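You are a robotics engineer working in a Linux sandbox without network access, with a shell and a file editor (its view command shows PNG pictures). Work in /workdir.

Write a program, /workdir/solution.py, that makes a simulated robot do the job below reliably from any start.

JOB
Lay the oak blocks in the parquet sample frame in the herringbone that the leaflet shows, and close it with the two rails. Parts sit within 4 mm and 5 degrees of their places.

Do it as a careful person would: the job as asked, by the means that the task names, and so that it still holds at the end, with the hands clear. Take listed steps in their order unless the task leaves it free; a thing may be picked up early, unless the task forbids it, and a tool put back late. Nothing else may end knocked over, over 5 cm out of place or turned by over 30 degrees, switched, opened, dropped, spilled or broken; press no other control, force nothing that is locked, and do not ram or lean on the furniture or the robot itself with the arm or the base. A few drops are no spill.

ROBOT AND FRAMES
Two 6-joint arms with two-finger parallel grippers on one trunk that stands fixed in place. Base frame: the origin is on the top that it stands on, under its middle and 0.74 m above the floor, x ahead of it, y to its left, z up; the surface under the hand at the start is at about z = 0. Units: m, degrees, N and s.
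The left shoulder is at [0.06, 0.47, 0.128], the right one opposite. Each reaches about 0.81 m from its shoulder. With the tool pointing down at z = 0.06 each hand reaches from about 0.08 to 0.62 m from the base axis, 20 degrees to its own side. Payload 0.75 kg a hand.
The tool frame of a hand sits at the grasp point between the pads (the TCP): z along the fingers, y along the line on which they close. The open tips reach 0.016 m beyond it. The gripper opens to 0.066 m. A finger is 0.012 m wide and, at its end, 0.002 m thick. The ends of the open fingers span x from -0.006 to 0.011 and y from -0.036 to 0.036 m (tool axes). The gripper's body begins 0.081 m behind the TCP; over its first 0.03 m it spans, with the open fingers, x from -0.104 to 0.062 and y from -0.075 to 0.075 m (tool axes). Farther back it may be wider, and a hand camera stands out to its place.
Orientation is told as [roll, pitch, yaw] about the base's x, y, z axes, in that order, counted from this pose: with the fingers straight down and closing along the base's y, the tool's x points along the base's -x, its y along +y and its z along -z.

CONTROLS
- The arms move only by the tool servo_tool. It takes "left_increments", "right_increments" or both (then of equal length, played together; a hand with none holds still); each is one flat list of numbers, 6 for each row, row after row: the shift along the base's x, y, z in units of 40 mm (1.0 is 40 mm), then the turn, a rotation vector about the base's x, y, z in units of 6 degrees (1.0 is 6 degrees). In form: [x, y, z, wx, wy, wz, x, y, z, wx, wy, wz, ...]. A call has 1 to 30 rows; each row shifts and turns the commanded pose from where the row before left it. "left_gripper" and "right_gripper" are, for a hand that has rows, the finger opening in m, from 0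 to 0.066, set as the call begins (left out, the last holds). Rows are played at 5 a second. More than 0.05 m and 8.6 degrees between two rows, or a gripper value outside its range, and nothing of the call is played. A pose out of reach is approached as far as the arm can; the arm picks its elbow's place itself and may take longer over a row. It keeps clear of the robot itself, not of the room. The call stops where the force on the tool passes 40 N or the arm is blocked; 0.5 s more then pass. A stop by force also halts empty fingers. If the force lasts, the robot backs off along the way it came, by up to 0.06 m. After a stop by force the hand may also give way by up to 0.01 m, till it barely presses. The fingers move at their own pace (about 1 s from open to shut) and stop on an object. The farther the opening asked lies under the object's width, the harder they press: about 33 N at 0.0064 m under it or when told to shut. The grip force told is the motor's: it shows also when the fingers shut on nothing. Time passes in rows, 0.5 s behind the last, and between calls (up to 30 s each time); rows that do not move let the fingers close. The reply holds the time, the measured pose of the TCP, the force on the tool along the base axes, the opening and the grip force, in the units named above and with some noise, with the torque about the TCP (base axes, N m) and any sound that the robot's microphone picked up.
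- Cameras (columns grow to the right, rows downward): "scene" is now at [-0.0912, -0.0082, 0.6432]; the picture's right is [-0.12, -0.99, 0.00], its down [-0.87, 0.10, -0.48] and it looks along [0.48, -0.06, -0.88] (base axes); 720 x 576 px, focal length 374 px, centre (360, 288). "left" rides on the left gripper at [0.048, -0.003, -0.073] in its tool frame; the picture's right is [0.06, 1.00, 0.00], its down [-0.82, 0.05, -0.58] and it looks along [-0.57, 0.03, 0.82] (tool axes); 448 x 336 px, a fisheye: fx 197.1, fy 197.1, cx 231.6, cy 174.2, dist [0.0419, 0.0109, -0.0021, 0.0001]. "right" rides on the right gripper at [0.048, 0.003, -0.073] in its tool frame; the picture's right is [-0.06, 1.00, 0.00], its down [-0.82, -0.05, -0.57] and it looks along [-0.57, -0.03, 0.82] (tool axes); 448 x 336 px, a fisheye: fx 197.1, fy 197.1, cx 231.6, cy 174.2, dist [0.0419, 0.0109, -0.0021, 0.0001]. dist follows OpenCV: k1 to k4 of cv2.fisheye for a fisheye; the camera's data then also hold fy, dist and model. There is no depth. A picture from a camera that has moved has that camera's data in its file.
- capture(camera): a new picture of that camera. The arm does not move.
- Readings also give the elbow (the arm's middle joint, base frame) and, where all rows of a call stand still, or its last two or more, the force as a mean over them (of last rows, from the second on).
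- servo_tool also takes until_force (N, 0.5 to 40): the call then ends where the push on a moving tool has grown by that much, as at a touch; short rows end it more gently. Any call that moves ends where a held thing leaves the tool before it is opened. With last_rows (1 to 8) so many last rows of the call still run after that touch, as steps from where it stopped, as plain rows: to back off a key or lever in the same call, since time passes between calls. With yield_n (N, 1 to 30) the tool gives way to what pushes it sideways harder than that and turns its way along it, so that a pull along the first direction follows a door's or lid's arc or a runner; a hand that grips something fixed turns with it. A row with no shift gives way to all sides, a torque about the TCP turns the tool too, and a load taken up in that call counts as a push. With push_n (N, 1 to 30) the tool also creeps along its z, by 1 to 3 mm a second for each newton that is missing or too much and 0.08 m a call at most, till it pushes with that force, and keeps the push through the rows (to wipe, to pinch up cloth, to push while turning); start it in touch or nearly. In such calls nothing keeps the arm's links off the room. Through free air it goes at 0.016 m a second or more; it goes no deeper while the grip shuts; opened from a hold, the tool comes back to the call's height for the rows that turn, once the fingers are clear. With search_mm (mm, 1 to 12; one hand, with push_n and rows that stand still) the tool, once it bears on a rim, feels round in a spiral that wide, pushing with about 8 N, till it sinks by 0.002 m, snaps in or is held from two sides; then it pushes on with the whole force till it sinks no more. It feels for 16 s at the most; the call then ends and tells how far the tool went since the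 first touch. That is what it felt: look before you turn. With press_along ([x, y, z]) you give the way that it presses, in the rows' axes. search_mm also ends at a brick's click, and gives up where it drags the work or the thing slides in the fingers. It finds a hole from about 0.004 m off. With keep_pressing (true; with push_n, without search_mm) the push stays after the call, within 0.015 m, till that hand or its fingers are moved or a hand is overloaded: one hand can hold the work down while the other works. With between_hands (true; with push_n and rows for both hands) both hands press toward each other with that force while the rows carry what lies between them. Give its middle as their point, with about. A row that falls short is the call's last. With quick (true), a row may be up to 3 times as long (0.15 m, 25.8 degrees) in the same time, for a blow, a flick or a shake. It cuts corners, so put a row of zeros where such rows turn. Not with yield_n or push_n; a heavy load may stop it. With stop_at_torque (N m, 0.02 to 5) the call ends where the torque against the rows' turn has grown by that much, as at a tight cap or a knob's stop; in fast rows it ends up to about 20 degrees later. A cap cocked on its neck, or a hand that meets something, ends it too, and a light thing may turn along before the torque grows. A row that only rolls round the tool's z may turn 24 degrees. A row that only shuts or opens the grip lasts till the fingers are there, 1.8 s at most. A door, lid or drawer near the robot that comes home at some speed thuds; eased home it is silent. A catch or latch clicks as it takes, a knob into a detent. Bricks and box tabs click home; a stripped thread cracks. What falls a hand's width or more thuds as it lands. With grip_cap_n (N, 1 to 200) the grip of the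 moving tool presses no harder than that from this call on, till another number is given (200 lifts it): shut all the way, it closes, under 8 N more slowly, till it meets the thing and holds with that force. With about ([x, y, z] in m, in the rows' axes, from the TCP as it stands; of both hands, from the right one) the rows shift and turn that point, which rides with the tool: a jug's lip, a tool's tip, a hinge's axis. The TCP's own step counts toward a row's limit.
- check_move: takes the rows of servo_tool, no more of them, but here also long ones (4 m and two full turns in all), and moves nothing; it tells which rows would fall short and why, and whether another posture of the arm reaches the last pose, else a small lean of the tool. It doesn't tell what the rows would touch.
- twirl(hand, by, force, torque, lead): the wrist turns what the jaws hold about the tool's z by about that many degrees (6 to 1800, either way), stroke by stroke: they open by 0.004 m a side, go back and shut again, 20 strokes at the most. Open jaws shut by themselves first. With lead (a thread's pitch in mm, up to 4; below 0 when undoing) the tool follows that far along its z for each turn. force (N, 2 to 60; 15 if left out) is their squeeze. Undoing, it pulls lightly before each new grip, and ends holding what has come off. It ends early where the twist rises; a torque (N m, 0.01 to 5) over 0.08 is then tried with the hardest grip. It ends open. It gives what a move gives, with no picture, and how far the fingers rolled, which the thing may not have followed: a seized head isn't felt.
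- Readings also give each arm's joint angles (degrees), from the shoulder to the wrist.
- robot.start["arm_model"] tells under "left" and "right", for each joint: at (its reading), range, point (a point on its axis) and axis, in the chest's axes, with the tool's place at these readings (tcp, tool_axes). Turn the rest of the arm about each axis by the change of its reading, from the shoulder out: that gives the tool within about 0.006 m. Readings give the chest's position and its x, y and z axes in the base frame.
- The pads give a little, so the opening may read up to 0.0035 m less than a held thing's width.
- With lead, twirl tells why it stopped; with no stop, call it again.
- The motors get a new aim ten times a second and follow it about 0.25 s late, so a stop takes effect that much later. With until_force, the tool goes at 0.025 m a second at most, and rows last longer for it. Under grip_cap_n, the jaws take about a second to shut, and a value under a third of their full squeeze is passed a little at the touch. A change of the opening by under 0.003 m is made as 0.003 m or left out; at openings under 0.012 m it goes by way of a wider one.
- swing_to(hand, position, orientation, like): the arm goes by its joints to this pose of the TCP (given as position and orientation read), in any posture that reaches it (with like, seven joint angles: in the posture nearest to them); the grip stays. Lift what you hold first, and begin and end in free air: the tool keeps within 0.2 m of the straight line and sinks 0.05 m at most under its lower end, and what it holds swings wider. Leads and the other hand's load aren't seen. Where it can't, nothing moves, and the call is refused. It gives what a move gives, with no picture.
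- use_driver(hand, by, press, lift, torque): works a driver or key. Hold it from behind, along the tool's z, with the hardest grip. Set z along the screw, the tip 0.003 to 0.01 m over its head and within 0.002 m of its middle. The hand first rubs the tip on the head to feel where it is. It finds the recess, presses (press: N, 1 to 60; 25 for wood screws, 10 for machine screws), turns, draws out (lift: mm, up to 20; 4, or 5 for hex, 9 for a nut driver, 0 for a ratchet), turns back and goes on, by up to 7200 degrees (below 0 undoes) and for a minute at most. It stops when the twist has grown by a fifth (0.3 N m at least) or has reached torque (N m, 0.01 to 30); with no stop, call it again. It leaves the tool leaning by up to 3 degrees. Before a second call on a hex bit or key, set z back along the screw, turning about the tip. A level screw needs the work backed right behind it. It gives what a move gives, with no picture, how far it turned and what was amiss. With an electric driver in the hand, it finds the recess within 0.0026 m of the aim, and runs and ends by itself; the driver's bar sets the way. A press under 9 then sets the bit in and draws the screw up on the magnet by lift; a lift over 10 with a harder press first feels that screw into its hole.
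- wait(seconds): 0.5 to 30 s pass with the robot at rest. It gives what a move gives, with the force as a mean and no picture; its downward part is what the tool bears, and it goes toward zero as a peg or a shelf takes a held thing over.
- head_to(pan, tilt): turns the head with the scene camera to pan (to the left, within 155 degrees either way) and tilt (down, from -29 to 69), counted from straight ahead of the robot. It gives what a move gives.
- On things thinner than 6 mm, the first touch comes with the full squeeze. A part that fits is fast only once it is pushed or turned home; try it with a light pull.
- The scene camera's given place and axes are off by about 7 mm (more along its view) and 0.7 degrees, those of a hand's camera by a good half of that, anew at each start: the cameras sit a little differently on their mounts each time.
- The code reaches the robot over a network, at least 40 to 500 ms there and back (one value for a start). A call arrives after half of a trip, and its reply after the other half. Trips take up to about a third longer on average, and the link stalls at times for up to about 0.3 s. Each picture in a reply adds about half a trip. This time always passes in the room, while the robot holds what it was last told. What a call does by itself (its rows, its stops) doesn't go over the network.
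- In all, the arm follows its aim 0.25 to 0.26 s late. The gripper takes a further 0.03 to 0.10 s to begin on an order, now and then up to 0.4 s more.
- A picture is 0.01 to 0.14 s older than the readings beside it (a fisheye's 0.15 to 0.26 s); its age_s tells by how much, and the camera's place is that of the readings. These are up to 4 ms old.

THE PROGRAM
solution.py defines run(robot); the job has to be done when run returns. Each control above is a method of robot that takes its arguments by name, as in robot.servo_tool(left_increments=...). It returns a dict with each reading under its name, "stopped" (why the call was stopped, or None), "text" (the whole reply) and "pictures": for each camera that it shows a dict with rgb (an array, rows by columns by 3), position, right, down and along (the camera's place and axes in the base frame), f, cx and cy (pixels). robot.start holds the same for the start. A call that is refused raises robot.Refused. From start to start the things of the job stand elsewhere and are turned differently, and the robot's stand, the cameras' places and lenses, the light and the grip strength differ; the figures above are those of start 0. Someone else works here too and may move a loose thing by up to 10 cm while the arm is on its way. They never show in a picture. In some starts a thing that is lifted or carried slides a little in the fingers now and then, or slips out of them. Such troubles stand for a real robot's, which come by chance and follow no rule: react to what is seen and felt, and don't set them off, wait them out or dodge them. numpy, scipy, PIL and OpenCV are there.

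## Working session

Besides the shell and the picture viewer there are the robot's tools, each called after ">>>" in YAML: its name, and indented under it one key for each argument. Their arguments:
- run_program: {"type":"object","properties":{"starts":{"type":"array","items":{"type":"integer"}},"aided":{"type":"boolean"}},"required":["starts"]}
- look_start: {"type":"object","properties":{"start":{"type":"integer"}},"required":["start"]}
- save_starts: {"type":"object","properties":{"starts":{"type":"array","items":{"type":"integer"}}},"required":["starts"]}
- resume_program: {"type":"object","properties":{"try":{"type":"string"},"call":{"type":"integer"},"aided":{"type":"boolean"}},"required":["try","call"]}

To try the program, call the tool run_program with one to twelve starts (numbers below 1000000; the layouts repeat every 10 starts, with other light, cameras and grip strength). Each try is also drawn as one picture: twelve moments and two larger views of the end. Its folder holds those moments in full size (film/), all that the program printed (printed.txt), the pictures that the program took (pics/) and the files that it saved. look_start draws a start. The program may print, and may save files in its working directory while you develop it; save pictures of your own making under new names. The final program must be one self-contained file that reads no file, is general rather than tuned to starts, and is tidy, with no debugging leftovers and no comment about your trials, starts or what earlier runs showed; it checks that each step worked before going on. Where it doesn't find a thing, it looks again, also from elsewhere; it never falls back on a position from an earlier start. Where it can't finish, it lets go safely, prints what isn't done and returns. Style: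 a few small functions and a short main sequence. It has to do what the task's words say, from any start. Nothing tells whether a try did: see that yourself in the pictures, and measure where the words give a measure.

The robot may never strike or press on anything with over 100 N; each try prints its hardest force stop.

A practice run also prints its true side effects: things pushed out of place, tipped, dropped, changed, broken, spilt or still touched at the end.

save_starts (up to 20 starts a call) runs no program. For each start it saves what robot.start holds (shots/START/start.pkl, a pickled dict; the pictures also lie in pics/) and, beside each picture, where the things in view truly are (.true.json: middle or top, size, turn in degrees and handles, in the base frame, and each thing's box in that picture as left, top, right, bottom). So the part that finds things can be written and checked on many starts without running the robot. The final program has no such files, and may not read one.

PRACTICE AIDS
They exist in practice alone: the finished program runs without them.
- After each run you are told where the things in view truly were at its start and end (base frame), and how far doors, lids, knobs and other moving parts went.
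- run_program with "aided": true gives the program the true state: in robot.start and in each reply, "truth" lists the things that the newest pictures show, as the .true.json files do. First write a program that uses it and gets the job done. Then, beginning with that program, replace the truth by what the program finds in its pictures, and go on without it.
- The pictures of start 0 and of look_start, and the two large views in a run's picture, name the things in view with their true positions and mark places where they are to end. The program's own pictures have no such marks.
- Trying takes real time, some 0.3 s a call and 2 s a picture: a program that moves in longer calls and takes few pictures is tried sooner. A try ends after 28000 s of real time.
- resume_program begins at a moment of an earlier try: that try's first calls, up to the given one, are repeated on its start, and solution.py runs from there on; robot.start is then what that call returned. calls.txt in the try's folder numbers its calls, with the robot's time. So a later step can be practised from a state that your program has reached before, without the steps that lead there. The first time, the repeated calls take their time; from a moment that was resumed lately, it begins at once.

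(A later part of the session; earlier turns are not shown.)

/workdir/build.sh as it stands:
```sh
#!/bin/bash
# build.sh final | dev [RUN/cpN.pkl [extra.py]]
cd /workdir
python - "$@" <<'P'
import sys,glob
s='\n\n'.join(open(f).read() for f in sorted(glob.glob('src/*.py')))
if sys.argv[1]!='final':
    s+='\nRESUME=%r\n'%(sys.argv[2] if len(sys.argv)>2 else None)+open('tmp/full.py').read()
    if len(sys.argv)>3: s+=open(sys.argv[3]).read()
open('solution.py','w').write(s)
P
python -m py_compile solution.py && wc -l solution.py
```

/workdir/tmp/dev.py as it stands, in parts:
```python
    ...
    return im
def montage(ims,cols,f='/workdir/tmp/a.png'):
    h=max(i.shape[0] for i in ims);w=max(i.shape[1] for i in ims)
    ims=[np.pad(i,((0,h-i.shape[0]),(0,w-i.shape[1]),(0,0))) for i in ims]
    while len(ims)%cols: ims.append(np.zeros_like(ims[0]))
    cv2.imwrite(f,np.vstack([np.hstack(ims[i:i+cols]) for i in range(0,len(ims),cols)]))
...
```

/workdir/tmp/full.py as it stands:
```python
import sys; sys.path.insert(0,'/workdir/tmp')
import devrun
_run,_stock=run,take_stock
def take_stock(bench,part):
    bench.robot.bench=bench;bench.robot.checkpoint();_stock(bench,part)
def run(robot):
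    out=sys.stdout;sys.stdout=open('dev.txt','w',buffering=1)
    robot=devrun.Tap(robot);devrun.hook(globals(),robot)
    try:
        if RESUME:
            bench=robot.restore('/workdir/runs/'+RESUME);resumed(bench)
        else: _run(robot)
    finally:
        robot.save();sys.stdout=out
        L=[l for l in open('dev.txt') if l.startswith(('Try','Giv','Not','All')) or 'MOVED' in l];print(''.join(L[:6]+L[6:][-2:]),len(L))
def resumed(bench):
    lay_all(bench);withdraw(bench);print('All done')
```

```bash
cd /workdir && cp solution.py /workdir/tmp/final_039.py && rm -rf /tmp/src_039 && cp -r src /tmp/src_039 && ls runs/039_start204 runs/039_start204/film && python - <<'P'
import cv2
im=cv2.imread('/workdir/runs/039_start204/film.png');print(im.shape)
P
```

```text
runs/039_start204:
calls.txt
film
film.png
pics
printed.txt
solution.py

runs/039_start204/film:
00_0s.png
01_52s.png
02_101s.png
03_200s.png
04_307s.png
05_453s.png
06_599s.png
07_727s.png
08_856s.png
09_1077s.png
10_1265s.png
11_1435s.png
(1000, 1280, 3)
```

View /workdir/runs/039_start212/film.png

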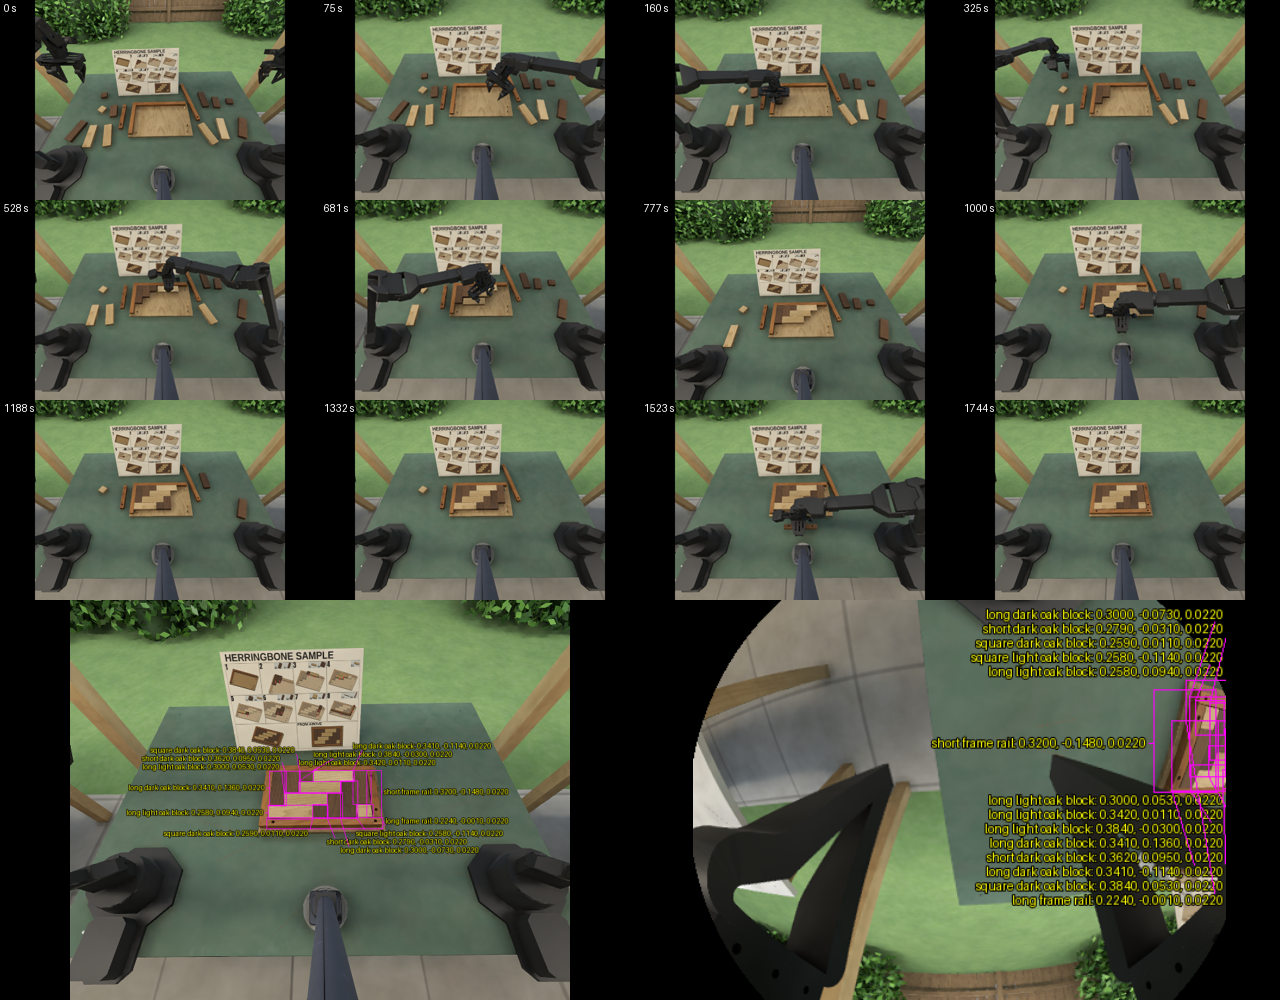

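```bash
cd /workdir && python - <<'P'
import cv2,glob,numpy as np
ims=[]
for s in range(204,214):
    f=sorted(glob.glob(f'runs/039_start{s}/film/*.png'))[-1];im=cv2.imread(f)
    h,w=im.shape[:2];c=im[int(.08*h):int(.68*h),int(.24*w):int(.76*w)]
    c=cv2.resize(c,(374,346),interpolation=cv2.INTER_CUBIC);cv2.putText(c,str(s),(5,20),0,.7,(0,255,255),2);ims.append(c)
print(im.shape)
cv2.imwrite('tmp/a.png',np.vstack([np.hstack(ims[:5]),np.hstack(ims[5:])]))
P
ls runs/039_start204/pics | wc -l
```

```text
(400, 640, 3)
254
```

View /workdir/tmp/a.png

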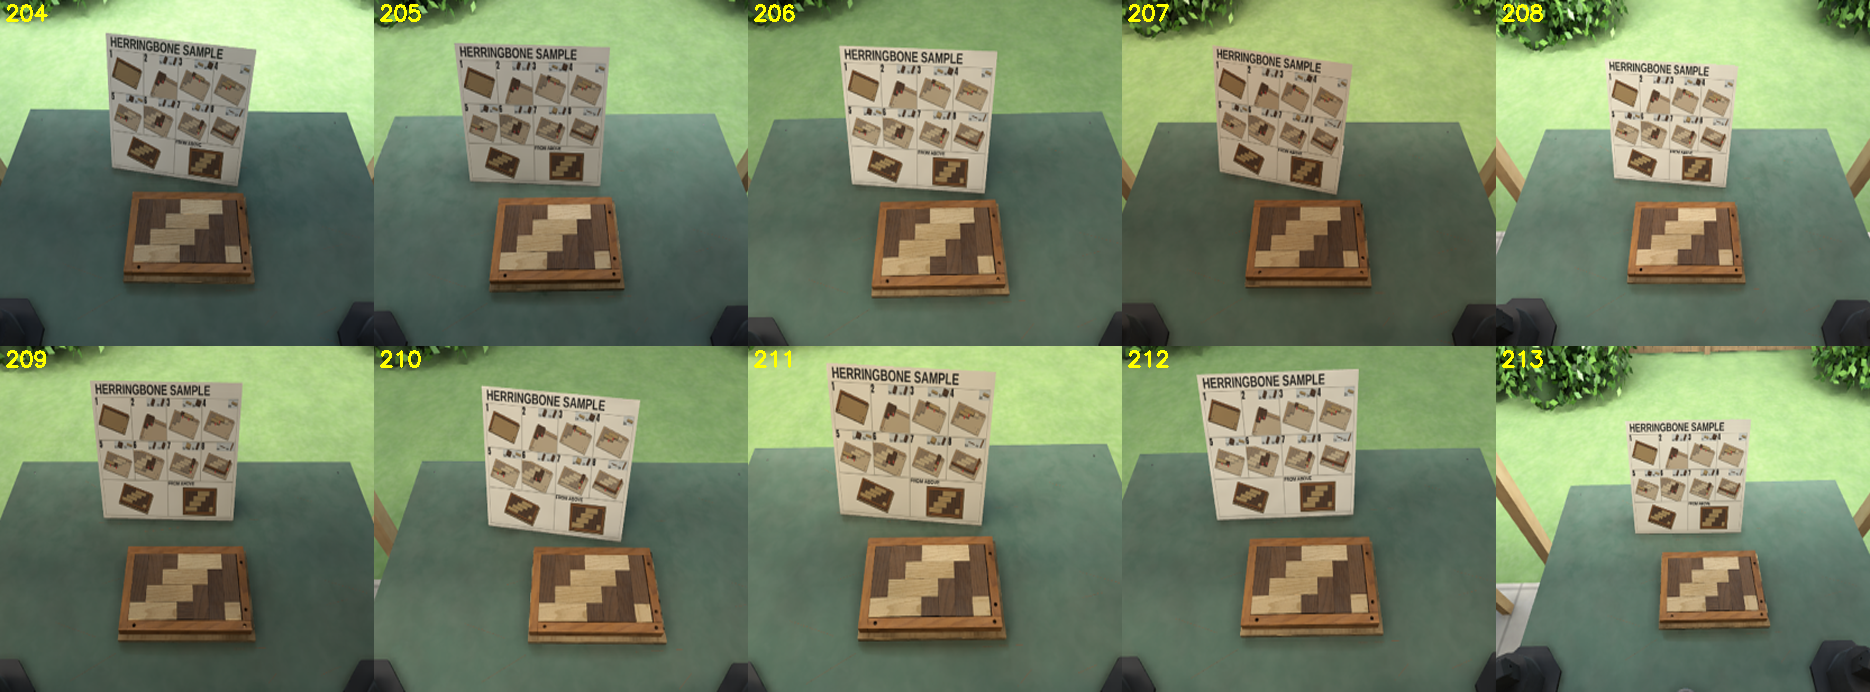

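```bash
cd /workdir && ./build.sh dev && cat tmp/devrun.py
```

```text
1640 solution.py
"""dev wrapper: logs all calls, annotates looks"""
import pickle,time,os,numpy as np,cv2
np.set_printoptions(linewidth=200,suppress=True,precision=1)
class Tap:
    def __init__(s,robot): s._r=robot;s.start=robot.start;s.Refused=robot.Refused;s.log=[('start',{},robot.start)];s.n=0;s.truth=robot.start.get('truth');s.t=0;s.pic=0;s.start0=robot.start;s.lenient=0;s.shut=-9;s.looks=[]
    def __getattr__(s,k):
        if k.startswith('__'): raise AttributeError(k)
        f=getattr(s._r,k)
        def g(**kw):
            s.n+=1;r=f(**kw);s.log.append((k,kw,r));s.t=r.get('time',s.t)
            if r.get('truth'):
                if s.truth and k=='servo_tool' and min(r[a+'_grip_width'] for a in('left','right'))>.005:
                    for t in r['truth']:
                        same=[u for u in s.truth if u['name']==t['name']];now=[u for u in r['truth'] if u['name']==t['name']]
                        if len(same)==len(now) and min(np.linalg.norm(np.subtract(u['centre'],t['centre'])) for u in same)>.02 and abs(s.n-s.shut)>1 and t['centre'][2]<.03 and not any(0.012<r[a+'_grip_width']<.045 for a in('left','right')): print('   #',s.n,'MOVED',t['name'],t['centre'],t['yaw'],'t',s.t)
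                s.truth=r['truth']
            if min(r.get(a+'_grip_width',1) for a in('left','right'))<.005: s.shut=s.n
            if r.get('stopped') or 'sound' in r['text'] or 'heard' in r['text'] or 'reach' in r['text']: print('   #',s.n,[l for l in r['text'].split('\n') if not l.startswith(('left_','right_','chest','head','truth','left j','right j','time'))])
            return r
        return g
    def __reduce__(s): return (int,())
    def save(s): pickle.dump(s.log,open('log.pkl','wb'));pickle.dump(s.looks,open('looks.pkl','wb'))
    def checkpoint(s):
        b=s.bench;bx=lambda l:[(x.wood,x.size,x.T) for x in l];P=s.G['PLACES']
        d=dict(start={k:v for k,v in s.start0.items() if k!='pictures'},frame=b.frame,fixed=bx(b.fixed),pegs=bx(b.pegs),parts=bx(b.parts),earlier=None if b.earlier is None else b.earlier.astype(np.float16),head=b.head,head_error=b.head_error,laid={P.index(k):b.parts.index(v) for k,v in b.laid.items()},
            arms=[dict({k:v for k,v in vars(a).items() if k not in('robot','chain','load')},load=b.parts.index(a.load) if a.load else None) for a in b.arms])
        pickle.dump(d,open('cp%d.pkl'%s.n,'wb'));print('CHECKPOINT',s.n)
    def restore(s,f):
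        d=pickle.load(open(f,'rb'));G=s.G;s.start=s.start0=d['start'];b=G['Bench'](s);bx=lambda l:[G['Box'](*x) for x in l]
        b.frame=d['frame'];b.fixed,b.pegs,b.parts=bx(d['fixed']),bx(d['pegs']),bx(d['parts'])
        b.earlier=None if d.get('earlier') is None else d['earlier'].astype(np.float32);b.head=d.get('head');b.head_error=d.get('head_error',np.eye(4))
        b.laid={G['PLACES'][k]:b.parts[v] for k,v in d['laid'].items()}
        for a,e in zip(b.arms,d['arms']):
            vars(a).update(e);a.load=None if e['load'] is None else b.parts[e['load']]
        s.bench=b;return b
def truth_boxes(G,T):
    o=[]
    for t in T or []:
        if 'leaf' in t['name']: continue
        w='light' if 'light' in t['name'] else 'dark' if 'dark' in t['name'] else 'rail'
        b=G['Box'](w,np.array(t['size']),G['flat'](*t['centre'],t['yaw']*np.pi/180));b.tilt=t.get('tilt',0);o.append(b)
    return o
def draw(G,view,boxes,sc=2,others=()):
    im=cv2.resize(view.rgb[:,:,::-1].clip(0,255).astype(np.uint8),None,fx=sc,fy=sc,interpolation=cv2.INTER_CUBIC)
    m=cv2.resize(view.clear,None,fx=sc,fy=sc,interpolation=cv2.INTER_NEAREST)
    im[(m==0)&(cv2.dilate(m,np.ones((3,3)))>0)]=(255,128,0)
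    pts,n,st,*_=G['edge_points'](view,boxes,others,4)
    if len(pts):
        px=view.project(pts);off,ma=G['edge_evidence'](view,px,n,st,4);ok=((ma>0.12)&(np.abs(off)<1.2)).any(1)
        for p,o in zip(px,ok):
            cv2.circle(im,tuple(np.rint(((p+.5)*sc-.5)*8).astype(int)),8,(0,255,0) if o else (0,0,255),-1,cv2.LINE_AA,3)
    return im
def hook(G,tap):
    tap.G=G;B=G['Bench'];look=B.look;inv=G['inv'];os.makedirs('dbg',exist_ok=True);D=np.pi/180
    def rel(F,b):
        T=inv(F)@b.T;return np.r_[T[:3,3]*1e3,(G['yaw_of'](T)/D+45)%90-45]
    def vs_truth(bench,part):
        if not tap.truth: return ''
        TF=G['flat'](.4045,.1575 if bench.frame[1,3]>.11 else .0575)
        c=[b for b in truth_boxes(G,tap.truth) if b.wood==part.wood and abs(b.size.max()-part.size[0])<.012]
        if not c: return ' (not in truth)'
        b=min(c,key=lambda b:np.linalg.norm(rel(TF,b)[:3]-rel(bench.frame,part)[:3]))
        s=' est-true '+str(rel(bench.frame,part)-rel(TF,b))
        pl=min([p for p in G['PLACES'] if G['alike'](p,part)],key=lambda p:np.linalg.norm(p.centre*1e3-rel(TF,b)[:3]))
        d=rel(TF,b)-rel(np.eye(4),pl)
        if np.linalg.norm(d[:2])<45: s+=' TRUE-PLACE '+str(d)
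        s+=' tilt %s'%b.tilt if b.tilt else ''
        return s
    fe=G['fit_edges'];fits=[]
    def fe2(view,boxes,*a,**k):
        t=fe(view,boxes,*a,**k);fits.append((view,boxes,t));return t
    G['fit_edges']=fe2
    def look2(bench,arm,part=None,*a,**k):
        fits.clear()
        t0=time.process_time();T0=arm.tool;ok='FAIL';bench.tally=None;bench.load_tally=None;P0=part and (part.size,part.T)
        try:
            r=look(bench,arm,part,*a,**k);ok='';return r
        except G['Trouble']:
            if not getattr(tap,'lenient',0) or part is None or part.centre[2]<.015: raise
        finally:
          main=[f for f in fits if bench.fixed[0] in f[1]];loads=[f[2] for f in fits if f[1]==[arm.load]]
          if loads: bench.load_tally=max(loads,key=lambda t:G['agreement'](t,arm.load))
          if loads and not main: print(tap.n,'load FAIL',bench.load_tally[arm.load].ravel())
          if main:
            bench.view,_,bench.tally=main[-1]
            if arm.load: arm.load.T=arm.tool@arm.in_hand
            g=G['gap'](T0,arm.tool);tl=bench.tally
            s='%d look%d %s %s sup %.2f/%d corr %s'%(tap.n,tap.pic,arm.name[0],ok,G['support'](tl),sum(v[:,1].sum() for v in tl.values()),np.r_[g[:3]*1e3,g[3:]/D])
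            if part: s+=' %s %d/%d+%d/%d'%(G['name_of'](part),*tl[part].ravel())+('' if part.level else ' TILT %.0f'%(np.arccos(part.T[2,2])/D))+(' EDGE' if G['on_edge'](part) else '')+vs_truth(bench,part)
            if arm.load:
                h=arm.in_hand@G['DOWN'];s+=' load %d/%d+%d/%d '%tuple(bench.load_tally[arm.load].ravel())+str(np.r_[h[:3,3]*1e3,G['gap'](np.eye(4),h)[3:]/D])+vs_truth(bench,arm.load)
            print(s,'%.1fs'%(time.process_time()-t0))
            v=bench.view;tap.looks.append(dict(n=tap.n,T=v.T,P0=P0,fallen=k.get('fallen'),clear=np.packbits(v.clear),frame=bench.frame,arm=arm.name,boxes=[(b.wood,b.size,b.T) for b in bench.fixed+bench.parts],part=(bench.fixed+bench.parts).index(part) if part in bench.parts else None,load=(bench.fixed+bench.parts).index(arm.load) if arm.load else None))
            cv2.imwrite('dbg/%03d.jpg'%tap.pic,draw(G,bench.view,bench.fixed+bench.parts));tap.pic+=1
    B.look=look2
    A=G['Arm'];settle=A.settle
    def settle2(arm,goal,*a,**k):
        n=tap.n;r=settle(arm,goal,*a,**k);g=G['gap'](goal,arm.tool)
        if not r or tap.n-n>4: print('   settle',tap.n-n,r,np.r_[g[:3]*1e3,g[3:]/D])
        return r
    A.settle=settle2
    mm=A.measure_mount
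    def mm2(arm):
        r=mm(arm);print('   mount',r,arm.errors[:3]*1e3,arm.errors[3:6]/D);return r
    A.measure_mount=mm2
```

>>> run_program:
  starts: [204,208,212]
  aided: true

```text
start 204: the program ran to its end; ended at 1451 s after 739 calls; force stops 0; side effects: none; picture: runs/040_start204/film.png
truly, at the start (base frame, m): long light oak block middle [0.231, 0.293, 0.01], turned -9.0 degrees; long light oak block middle [0.254, -0.272, 0.01], turned 3.0 degrees; long light oak block middle [0.22, 0.386, 0.01], turned 2.0 degrees; square light oak block middle [0.442, 0.38, 0.01], turned 17.0 degrees; square dark oak block middle [0.463, -0.431, 0.01], turned -14.0 degrees; long light oak block middle [0.199, -0.362, 0.01], turned -3.0 degrees; long dark oak block middle [0.262, 0.474, 0.01], turned -11.0 degrees; short dark oak block middle [0.383, 0.288, 0.01], turned -20.0 degrees; short dark oak block middle [0.373, -0.351, 0.01], turned 7.0 degrees; long dark oak block middle [0.239, -0.438, 0.01], turned -5.0 degrees; square dark oak block middle [0.512, 0.432, 0.01], turned 3.0 degrees; long dark oak block middle [0.429, -0.28, 0.01], turned 9.0 degrees; short frame rail middle [0.286, 0.22, 0.01], turned 0.0 degrees; long frame rail middle [0.399, -0.21, 0.01], turned 0.0 degrees; parquet leaflet middle [0.595, 0.044, 0.133], turned -98.0 degrees
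truly, at the end (base frame, m): long light oak block middle [0.3, 0.053, 0.022], turned 90.0 degrees; long light oak block middle [0.342, 0.011, 0.022], turned 90.0 degrees; long light oak block middle [0.258, 0.094, 0.022], turned 90.0 degrees; square light oak block middle [0.258, -0.114, 0.022], turned -180.0 degrees; square dark oak block middle [0.257, 0.011, 0.022], turned 180.0 degrees; long light oak block middle [0.383, -0.03, 0.022], turned 90.0 degrees; long dark oak block middle [0.341, 0.137, 0.022], turned 0.0 degrees; short dark oak block middle [0.362, 0.095, 0.022], turned 0.0 degrees; short dark oak block middle [0.279, -0.031, 0.022], turned 0.0 degrees; long dark oak block middle [0.341, -0.114, 0.022], turned 0.0 degrees; square dark oak block middle [0.383, 0.053, 0.022], turned 0.0 degrees; long dark oak block middle [0.3, -0.072, 0.022], turned -180.0 degrees; short frame rail middle [0.32, -0.149, 0.022], turned 180.0 degrees; long frame rail middle [0.225, -0.001, 0.022], turned -90.0 degrees
Trying again: a part is no longer where it was.
All blocks and both rails are in place.
 2

start 208: the program ran to its end; ended at 1449 s after 749 calls; force stops 0; side effects: none; picture: runs/040_start208/film.png
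truly, at the start (base frame, m): long light oak block middle [0.258, 0.305, 0.01], turned 4.0 degrees; long light oak block middle [0.273, -0.263, 0.01], turned 0.0 degrees; long light oak block middle [0.28, 0.382, 0.01], turned 2.0 degrees; square light oak block middle [0.39, 0.347, 0.01], turned -8.0 degrees; square dark oak block middle [0.509, -0.34, 0.01], turned 12.0 degrees; long light oak block middle [0.128, -0.3, 0.01], turned -4.0 degrees; long dark oak block middle [0.266, 0.479, 0.01], turned -23.0 degrees; short dark oak block middle [0.427, 0.28, 0.01], turned 5.0 degrees; short dark oak block middle [0.333, -0.356, 0.01], turned -3.0 degrees; long dark oak block middle [0.242, -0.457, 0.01], turned -26.0 degrees; square dark oak block middle [0.4, 0.481, 0.01], turned 16.0 degrees; long dark oak block middle [0.438, -0.278, 0.01], turned -1.0 degrees; short frame rail middle [0.324, 0.22, 0.01], turned 6.0 degrees; long frame rail middle [0.392, -0.207, 0.01], turned -3.0 degrees; parquet leaflet middle [0.616, 0.061, 0.133], turned -95.0 degrees
truly, at the end (base frame, m): long light oak block middle [0.3, 0.053, 0.022], turned 90.0 degrees; long light oak block middle [0.342, 0.011, 0.022], turned 90.0 degrees; long light oak block middle [0.258, 0.094, 0.022], turned 90.0 degrees; square light oak block middle [0.258, -0.114, 0.022], turned 90.0 degrees; square dark oak block middle [0.259, 0.01, 0.022], turned 0.0 degrees; long light oak block middle [0.384, -0.03, 0.022], turned 90.0 degrees; long dark oak block middle [0.341, 0.137, 0.022], turned 0.0 degrees; short dark oak block middle [0.362, 0.095, 0.022], turned -180.0 degrees; short dark oak block middle [0.279, -0.031, 0.022], turned 0.0 degrees; long dark oak block middle [0.341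, -0.114, 0.022], turned 0.0 degrees; square dark oak block middle [0.383, 0.053, 0.022], turned 0.0 degrees; long dark oak block middle [0.3, -0.073, 0.022], turned -180.0 degrees; short frame rail middle [0.32, -0.149, 0.022], turned -180.0 degrees; long frame rail middle [0.224, -0.001, 0.022], turned 90.0 degrees
   # 47 MOVED long dark oak block [0.312, 0.542, 0.01] -28.0 t 103.3
Trying again: the left camera does not show the long dark block.
All blocks and both rails are in place.
 3

start 212: the program ran to its end; ended at 3919 s after 1807 calls; force stops 1, the hardest at 46 N; side effects: none; picture: runs/040_start212/film.png
truly, at the start (base frame, m): long light oak block middle [0.215, 0.294, 0.01], turned 11.0 degrees; long light oak block middle [0.212, -0.251, 0.01], turned 23.0 degrees; long light oak block middle [0.211, 0.386, 0.01], turned 1.0 degrees; square light oak block middle [0.388, 0.372, 0.01], turned -30.0 degrees; square dark oak block middle [0.434, -0.453, 0.01], turned -7.0 degrees; long light oak block middle [0.24, -0.34, 0.01], turned -4.0 degrees; long dark oak block middle [0.245, 0.477, 0.01], turned -22.0 degrees; short dark oak block middle [0.375, 0.296, 0.01], turned 8.0 degrees; short dark oak block middle [0.428, -0.361, 0.01], turned -6.0 degrees; long dark oak block middle [0.244, -0.456, 0.01], turned -23.0 degrees; square dark oak block middle [0.511, 0.393, 0.01], turned 11.0 degrees; long dark oak block middle [0.457, -0.285, 0.01], turned 4.0 degrees; short frame rail middle [0.335, 0.232, 0.01], turned 1.0 degrees; long frame rail middle [0.452, -0.189, 0.01], turned 11.0 degrees
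truly, at the end (base frame, m): long light oak block middle [0.3, 0.053, 0.022], turned 90.0 degrees; long light oak block middle [0.342, 0.011, 0.022], turned 90.0 degrees; long light oak block middle [0.258, 0.094, 0.022], turned 90.0 degrees; square light oak block middle [0.258, -0.115, 0.022], turned 90.0 degrees; square dark oak block middle [0.257, 0.011, 0.022], turned -90.0 degrees; long light oak block middle [0.384, -0.03, 0.022], turned 90.0 degrees; long dark oak block middle [0.341, 0.137, 0.022], turned 0.0 degrees; short dark oak block middle [0.363, 0.095, 0.022], turned 0.0 degrees; short dark oak block middle [0.278, -0.031, 0.022], turned 180.0 degrees; long dark oak block middle [0.341, -0.114, 0.022], turned 0.0 degrees; square dark oak block middle [0.384, 0.053, 0.022], turned -90.0 degrees; long dark oak block middle [0.3, -0.073, 0.022], turned -180.0 degrees; short frame rail middle [0.32, -0.149, 0.022], turned 180.0 degrees; long frame rail middle [0.225, -0.001, 0.022], turned -90.0 degrees
Trying again: the square dark block has slid in the fingers.
   # 538 MOVED long dark oak block [0.254, -0.527, 0.01] -25.0 t 996.9
Trying again: the right camera does not show the long dark block.
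Trying again: the long rail does not go down on its pegs.
Trying again: the long rail does not go down on its pegs.
Trying again: the fingers did not close on the long rail.
Trying again: the fingers did not close on the long rail.
All blocks and both rails are in place.
 28
```

```bash
cd /workdir && ./build.sh final; grep -n -B4 -A8 "Trying" runs/040_start204/dev.txt | cut -c1-200; echo ======; awk '/long rail/{f=1} f' runs/040_start212/dev.txt | grep -v CHECKPOINT | cut -c1-190 | head -70
```

```text
1621 solution.py
110-670 look92 l  sup 0.95/632 corr [-0.1 -0.1  0.2 -0.  -0.  -0. ] square dark block 34/34+16/16 est-true [0.4 0.3 0.  0.2] TRUE-PLACE [-0.6 -0.5  0.   0. ] 0.4s
111-675 look93 r  sup 0.98/614 corr [ 0.2  0.4  0.1  0.  -0.   0.1] short dark block 11/11+34/34 est-true [ 0.3  0.6  0.  -0.1] TRUE-PLACE [-0.4 -0.8  0.   0. ] 0.4s
112-678 look94 r  sup 0.99/619 corr [-0.  -0.1 -0.1  0.   0.  -0. ] long dark block 23/23+31/31 est-true [ 0.1 -0.4  0.   0.1] TRUE-PLACE [-0.3 -0.1  0.   0. ] 0.3s
113-681 look95 r  sup 0.95/551 corr [ 0.   0.1  0.3  0.  -0.  -0. ] square light block 25/25+33/34 est-true [-0.2  0.1  0.   0.3] TRUE-PLACE [-0.6 -0.4  0.   0. ] 0.3s
114:Trying again: a part is no longer where it was.
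115-CHECKPOINT 681
116-686 look96 r  sup 0.96/681 corr [-0.7 -0.1 -0.  -0.   0.   0.1] long rail 179/180+15/15 est-true [-0.5  0.1  0.   0.2] 0.4s
117-691 look97 l  sup 0.98/543 corr [-0.   0.1 -0.1 -0.1 -0.1  0. ] long light block 35/36+24/24 est-true [-0.2 -0.3  0.   0.2] TRUE-PLACE [-0.6  0.   0.   0. ] 0.3s
118-694 look98 l  sup 0.98/609 corr [-0.2 -0.1 -0.1 -0.  -0.  -0. ] square dark block 34/34+12/12 est-true [ 0.4  0.4  0.  -0.2] TRUE-PLACE [-0.6 -0.5  0.   0. ] 0.4s
119-699 look99 r  sup 0.98/725 corr [ 0.5  0.2  0.2  0.  -0.  -0. ] short dark block 12/12+34/34 est-true [ 0.4  0.7  0.  -0.1] TRUE-PLACE [-0.4 -0.8  0.   0. ] 0.4s
120-702 look100 r  sup 0.98/754 corr [-0.  -0.1 -0.  -0.   0.  -0. ] long dark block 23/23+32/32 est-true [ 0.1 -0.3  0.   0.1] TRUE-PLACE [-0.3 -0.1  0.   0. ] 0.4s
121-705 look101 r  sup 0.95/644 corr [ 0.  -0.2  0.1  0.1 -0.1  0. ] square light block 25/25+34/38 est-true [-0.2  0.1  0.   0.4] TRUE-PLACE [-0.6 -0.4  0.   0. ] 0.4s
122-708 look102 r  sup 0.93/522 corr [-0.1 -0.5  0.4 -0.  -0.1 -0.2] long rail 88/88+4/4 est-true [-1.1 -0.5  0.   0. ] 0.3s
======
749 look104 r  sup 0.89/500 corr [-0.8 -0.6  0.2 -0.  -0.1 -0.1] long rail 86/86+4/4 est-true [-0.6 -0.6  0.   0.3] 0.3s
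756 look105 r  sup 0.65/106 corr [ 0.   0.1  0.3 -0.   0.  -0. ] load 69/70+5/5 [ 3.8  0.  18.  -0.  -0.  -0.1] est-true [-0.7 -1.3 -0.6  0.3] 0.1s
760 look106 r  sup 0.98/207 corr [ 0.3  0.3 -0.   0.  -0.  -0. ] load 64/68+5/5 [ 3.6 -1.3 18.3 -0.2 -0.3 -0.2] est-true [ 0.2  0.3 -0.9  0.3] TRUE-PLACE [ 2.5 -1.  39.   0. ] tilt 1 0.2s
Trying again: the long rail does not go down on its pegs.
809 look107 r  sup 0.99/732 corr [ 0.4  0.4  0.1  0.  -0.  -0. ] long rail 112/113+0/0 est-true [ 0.4 -1.5  0.   0. ] TRUE-PLACE [-0.5  0.   0.   0. ] 21.8s
Trying again: the long rail does not go down on its pegs.
854 look108 r  sup 0.99/605 corr [-0.3  0.1 -0.   0.  -0.   0. ] long rail 87/87+0/2 TILT 6 EDGE est-true [ 1.1 -8.5 10.   0.1] TRUE-PLACE [-0.5  0.   0.   0. ] 18.3s
859 look109 l  sup 0.99/558 corr [ 0.1  0.1 -0.  -0.   0.   0. ] long light block 36/38+19/19 est-true [0.  0.8 0.  0.4] TRUE-PLACE [-0.6 -1.   0.   0. ] 0.3s
862 look110 l  sup 0.99/629 corr [-0.  -0.   0.3 -0.   0.  -0. ] square dark block 25/25+13/13 est-true [-0.2  0.4  0.   0.1] TRUE-PLACE [ 0.4 -0.5  0.   0. ] 0.3s
867 look111 r  sup 0.98/649 corr [ 0.2  0.   0.1  0.  -0.1 -0. ] short dark block 12/12+25/25 est-true [0.4 0.5 0.  0.2] TRUE-PLACE [-0.4 -0.8  0.   0. ] 0.3s
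870 look112 r  sup 0.97/637 corr [-0.1 -0.   0.3  0.   0.   0. ] long dark block 24/24+22/23 est-true [0.2 0.4 0.  0.6] TRUE-PLACE [-0.3 -1.1  0.   0. ] 0.4s
873 look113 r  sup 0.96/571 corr [ 0.  -0.3  0.   0.   0.   0. ] square light block 27/27+30/33 est-true [-0.4  0.5  0.   0.5] TRUE-PLACE [-0.6 -1.4  0.   0. ] 0.2s
   # 877 ['stops so far: 1, the hardest at 46 N', 'stopped in row 4 (right hand): the force on the tool passed its limit at 46 N (the readings are from after the stop); the commanded pose is
880 look114 r  sup 0.96/498 corr [-0.2 -0.2 -0.2 -0.   0.   0. ] long rail 87/87+0/3 TILT 5 EDGE est-true [-0.2 -9.8  8.2 -0.3] TRUE-PLACE [-0.5  0.   0.   0. ] 0.4s
Trying again: the fingers did not close on the long rail.
904 look115 r  sup 0.97/786 corr [ 0.3  0.3  0.1  0.  -0.  -0. ] long rail 173/176+8/8 est-true [ 0.  -0.3  0.   0. ] TRUE-PLACE [0.5 0.  0.  0. ] 13.0s
Trying again: the long rail does not go down on its pegs.
951 look116 r  sup 0.97/706 corr [ 0.1  0.2  0.1 -0.   0.  -0. ] long rail 111/114+0/0 est-true [-0.1 -1.5  0.  -0.2] TRUE-PLACE [0.5 0.  0.  0. ] 17.4s
Trying again: the long rail does not go down on its pegs.
1001 look117 r  sup 0.99/627 corr [-0.  -0.1  0.1  0.1 -0.   0. ] long rail 90/92+3/3 TILT 5 EDGE est-true [0.5 7.8 9.3 0. ] TRUE-PLACE [0.5 0.  0.  0. ] 24.0s
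1006 look118 l  sup 0.98/566 corr [ 0.1  0.   0.2 -0.   0.  -0. ] long light block 36/36+18/19 est-true [0.2 0.7 0.  0.5] TRUE-PLACE [-0.6 -1.   0.   0. ] 0.3s
1009 look119 l  sup 0.99/626 corr [-0.  -0.1 -0.1  0.   0.  -0. ] square dark block 25/25+13/13 est-true [-0.   0.3  0.   0.2] TRUE-PLACE [ 0.4 -0.5  0.   0. ] 0.3s
1014 look120 r  sup 0.98/658 corr [-0.3 -0.2  0.2 -0.2  0.2  0.2] short dark block 12/12+25/25 est-true [0.5 0.4 0.  0.1] TRUE-PLACE [-0.4 -0.8  0.   0. ] 0.4s
1017 look121 r  sup 0.97/654 corr [-0.1 -0.1 -0.1 -0.   0.   0. ] long dark block 24/24+22/23 est-true [0.2 0.3 0.  0.6] TRUE-PLACE [-0.3 -1.1  0.   0. ] 0.3s
1020 look122 r FAIL sup 0.91/600 corr [-0.1  0.  -0.   0.   0.   0. ] square light block 28/28+30/31 est-true [-0.2  0.4  0.   0.2] TRUE-PLACE [-0.6 -1.4  0.   0. ] 0.2s
Trying again: a part is no longer where it was.
1036 look123 r  sup 0.98/781 corr [ 0.2  0.1  0.   0.  -0.1 -0. ] long rail 174/175+14/14 TILT 2 EDGE est-true [-2.6  9.1 10.2  0. ] TRUE-PLACE [0.5 0.  0.  0. ] 16.0s
1041 look124 l  sup 0.99/589 corr [-0.6 -0.2  0.3 -0.1  0.3 -0.1] long light block 37/38+19/20 est-true [0.3 0.8 0.  0.4] TRUE-PLACE [-0.6 -1.   0.   0. ] 0.3s
1044 look125 l  sup 0.98/658 corr [ 0.1 -0.1  0.3 -0.   0.  -0. ] square dark block 26/26+13/13 est-true [ 0.   0.5  0.  -0.2] TRUE-PLACE [ 0.4 -0.5  0.   0. ] 0.3s
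1050 look126 r  sup 0.97/663 corr [ 0.1  0.1  0.1  0.  -0.   0. ] short dark block 12/12+26/26 est-true [0.6 0.5 0.  0. ] TRUE-PLACE [-0.4 -0.8  0.   0. ] 0.3s
1053 look127 r  sup 0.96/659 corr [ 0.1 -0.1 -0.1 -0.   0.  -0.1] long dark block 24/24+19/22 est-true [0.3 0.3 0.  0.5] TRUE-PLACE [-0.3 -1.1  0.   0. ] 0.3s
1056 look128 r FAIL sup 0.91/614 corr [-0.2 -0.1  0.1  0.   0.   0. ] square light block 27/27+32/35 est-true [-0.1  0.5  0.   0.3] TRUE-PLACE [-0.6 -1.4  0.   0. ] 0.3s
Trying again: a part is no longer where it was.
1073 look129 r  sup 0.97/735 corr [ 0.4  0.5  0.2  0.  -0.  -0. ] long rail 109/118+0/0 est-true [-0.2 -1.5  0.  -0.2] TRUE-PLACE [0.5 0.  0.  0. ] 17.3s
Trying again: the long rail does not go down on its pegs.
1123 look130 r  sup 0.98/636 corr [-0.2 -0.1 -0.   0.  -0.   0. ] long rail 91/92+0/0 TILT 6 est-true [ 0.8 17.7 -4.3  0.1] TRUE-PLACE [0.5 0.  0.  0. ] 17.2s
1128 look131 l  sup 0.99/568 corr [-0.   0.2 -0.2  0.  -0.  -0. ] long light block 38/38+20/20 est-true [0.2 0.8 0.  0.4] TRUE-PLACE [-0.6 -1.   0.   0. ] 0.3s
1131 look132 l  sup 0.97/636 corr [-0.  -0.2  0.   0.  -0.  -0. ] square dark block 24/24+13/13 est-true [-0.   0.3  0.  -0. ] TRUE-PLACE [ 0.4 -0.5  0.   0. ] 0.3s
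1136 look133 r  sup 0.98/658 corr [ 0.1 -0.  -0.1 -0.  -0.   0. ] short dark block 12/12+24/24 est-true [ 0.5  0.6  0.  -0.1] TRUE-PLACE [-0.4 -0.8  0.   0. ] 0.3s
1139 look134 r  sup 0.96/663 corr [-0.1 -0.1 -0.1  0.  -0.   0. ] long dark block 24/24+22/22 est-true [0.2 0.3 0.  0.5] TRUE-PLACE [-0.3 -1.1  0.   0. ] 0.3s
1142 look135 r  sup 0.94/602 corr [-0.1 -0.1  0.1  0.   0.   0. ] square light block 27/27+32/37 est-true [-0.2  0.5  0.   0.1] TRUE-PLACE [-0.6 -1.4  0.   0. ] 0.3s
Trying again: the long rail could not be gripped where it lay.
1164 look136 r  sup 0.97/776 corr [ 0.2  0.1  0.   0.  -0.  -0. ] long rail 173/175+15/15 TILT 2 EDGE est-true [-2.6  9.6 10.1  0. ] TRUE-PLACE [0.5 0.  0.  0. ] 18.3s
1169 look137 l  sup 0.99/586 corr [ 0.1  0.2  0.2 -0.   0.   0. ] long light block 38/39+19/19 est-true [0.3 0.9 0.  0.4] TRUE-PLACE [-0.6 -1.   0.   0. ] 0.4s
1172 look138 l  sup 0.98/656 corr [ 0.  -0.   0.3 -0.   0.  -0. ] square dark block 26/26+13/13 est-true [0.1 0.6 0.  0.1] TRUE-PLACE [ 0.4 -0.5  0.   0. ] 0.4s
1177 look139 r  sup 0.98/657 corr [-0.   0.1  0.2  0.  -0.  -0. ] short dark block 12/12+25/25 est-true [ 0.7  0.6  0.  -0.1] TRUE-PLACE [-0.4 -0.8  0.   0. ] 0.4s
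1180 look140 r  sup 0.96/659 corr [ 0.  -0.2  0.1  0.   0.  -0. ] long dark block 24/24+22/23 est-true [0.5 0.3 0.  0.5] TRUE-PLACE [-0.3 -1.1  0.   0. ] 0.3s
1183 look141 r FAIL sup 0.92/616 corr [-0.2 -0.   0.2  0.1 -0.1  0. ] square light block 28/28+33/35 est-true [-0.1  0.6  0.   0.1] TRUE-PLACE [-0.6 -1.4  0.   0. ] 0.4s
Trying again: a part is no longer where it was.
1199 look142 r  sup 0.98/733 corr [ 0.3  0.3  0.  -0.   0.   0.2] long rail 121/123+0/0 est-true [-0.3 -1.5  0.  -0.1] TRUE-PLACE [0.5 0.  0.  0. ] 19.6s
Trying again: the long rail does not go down on its pegs.
1247 look143 r  sup 0.99/656 corr [-0.1 -0.3 -0.3 -0.  -0.   0. ] long rail 137/137+0/0 TILT 5 EDGE est-true [0.4 0.7 9.  0.1] TRUE-PLACE [0.5 0.  0.  0. ] 20.4s
1252 look144 l  sup 0.99/558 corr [-0.1  0.  -0.3 -0.1 -0.1 -0. ] long light block 36/37+19/19 est-true [0.2 0.8 0.  0.4] TRUE-PLACE [-0.6 -1.   0.   0. ] 0.3s
1255 look145 l  sup 0.98/631 corr [-0.  -0.1  0.2 -0.  -0.  -0. ] square dark block 25/25+13/13 est-true [0.  0.6 0.  0.1] TRUE-PLACE [ 0.4 -0.5  0.   0. ] 0.4s
1260 look146 r  sup 0.97/652 corr [ 0.1  0.2  0.2 -0.   0.  -0. ] short dark block 12/12+24/24 est-true [0.6 0.6 0.  0.1] TRUE-PLACE [-0.4 -0.8  0.   0. ] 0.3s
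1263 look147 r  sup 0.97/642 corr [-0.1 -0.2  0.3  0.   0.  -0. ] long dark block 24/24+18/23 est-true [0.4 0.4 0.  0.5] TRUE-PLACE [-0.3 -1.1  0.   0. ] 0.3s
1266 look148 r  sup 0.95/600 corr [-0.1 -0.1 -0.1  0.   0.   0. ] square light block 28/28+31/34 est-true [-0.3  0.6  0.   0.4] TRUE-PLACE [-0.6 -1.4  0.   0. ] 0.3s
1269 look149 r  sup 0.99/480 corr [-0.   0.1 -0.1 -0.  -0.1  0. ] long rail 85/85+0/0 TILT 4 EDGE est-true [-0.3 -0.8  7.2 -0.1] TRUE-PLACE [0.5 0.  0.  0. ] 0.4s
Trying again: the fingers did not close on the long rail.
1291 look150 r  sup 0.95/782 corr [-0.   0.4 -0.   0.1 -0.  -0. ] long rail 175/175+14/14 TILT 2 EDGE est-true [-2.2 10.  10.   0. ] TRUE-PLACE [0.5 0.  0.  0. ] 21.4s
1296 look151 l  sup 0.94/591 corr [ 0.1  0.1  0.2 -0.   0.   0. ] long light block 36/36+18/19 est-true [0.3 0.9 0.  0.5] TRUE-PLACE [-0.6 -1.   0.   0. ] 0.4s
1299 look152 l  sup 0.95/661 corr [ 0.1 -0.1  0.2 -0.   0.  -0. ] square dark block 12/25+13/13 est-true [ 2.1  0.6  0.  -0.2] TRUE-PLACE [-1.6 -0.5  0.   0. ] 0.4s
1304 look153 r  sup 0.95/655 corr [-0.1 -0.   0.1 -0.2  0.   0.1] short dark block 12/12+24/24 est-true [0.8 0.6 0.  0.1] TRUE-PLACE [-0.4 -0.8  0.   0. ] 0.4s
1307 look154 r  sup 0.94/658 corr [0.1 0.  0.1 0.  0.  0. ] long dark block 24/24+9/22 est-true [0.5 0.4 0.  0.5] TRUE-PLACE [-0.3 -1.1  0.   0. ] 0.4s
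1310 look155 r FAIL sup 0.91/602 corr [-0.1 -0.  -0.1  0.   0.   0. ] square light block 28/28+34/35 est-true [-0.   0.6  0.   0.2] TRUE-PLACE [-0.6 -1.4  0.   0. ] 0.3s
Trying again: a part is no longer where it was.
1327 look156 r  sup 0.94/740 corr [-0.   0.4  0.2  0.1 -0.  -0.1] long rail 111/117+0/0 est-true [ 0.1 -1.5  0.  -0.2] TRUE-PLACE [0.5 0.  0.  0. ] 18.7s
Trying again: the long rail does not go down on its pegs.
1377 look157 r  sup 0.96/604 corr [-0.2 -0.2  0.   0.  -0.   0. ] long rail 84/86+0/0 TILT 5 EDGE est-true [ 0.7 -6.2  8.   0.1] TRUE-PLACE [0.5 0.  0.  0. ] 19.3s
1382 look158 l  sup 0.96/562 corr [-0.3  0.1 -0.1  0.  -0.  -0. ] long light block 36/36+18/18 est-true [0.3 0.9 0.  0.4] TRUE-PLACE [-0.6 -1.   0.   0. ] 0.3s
```

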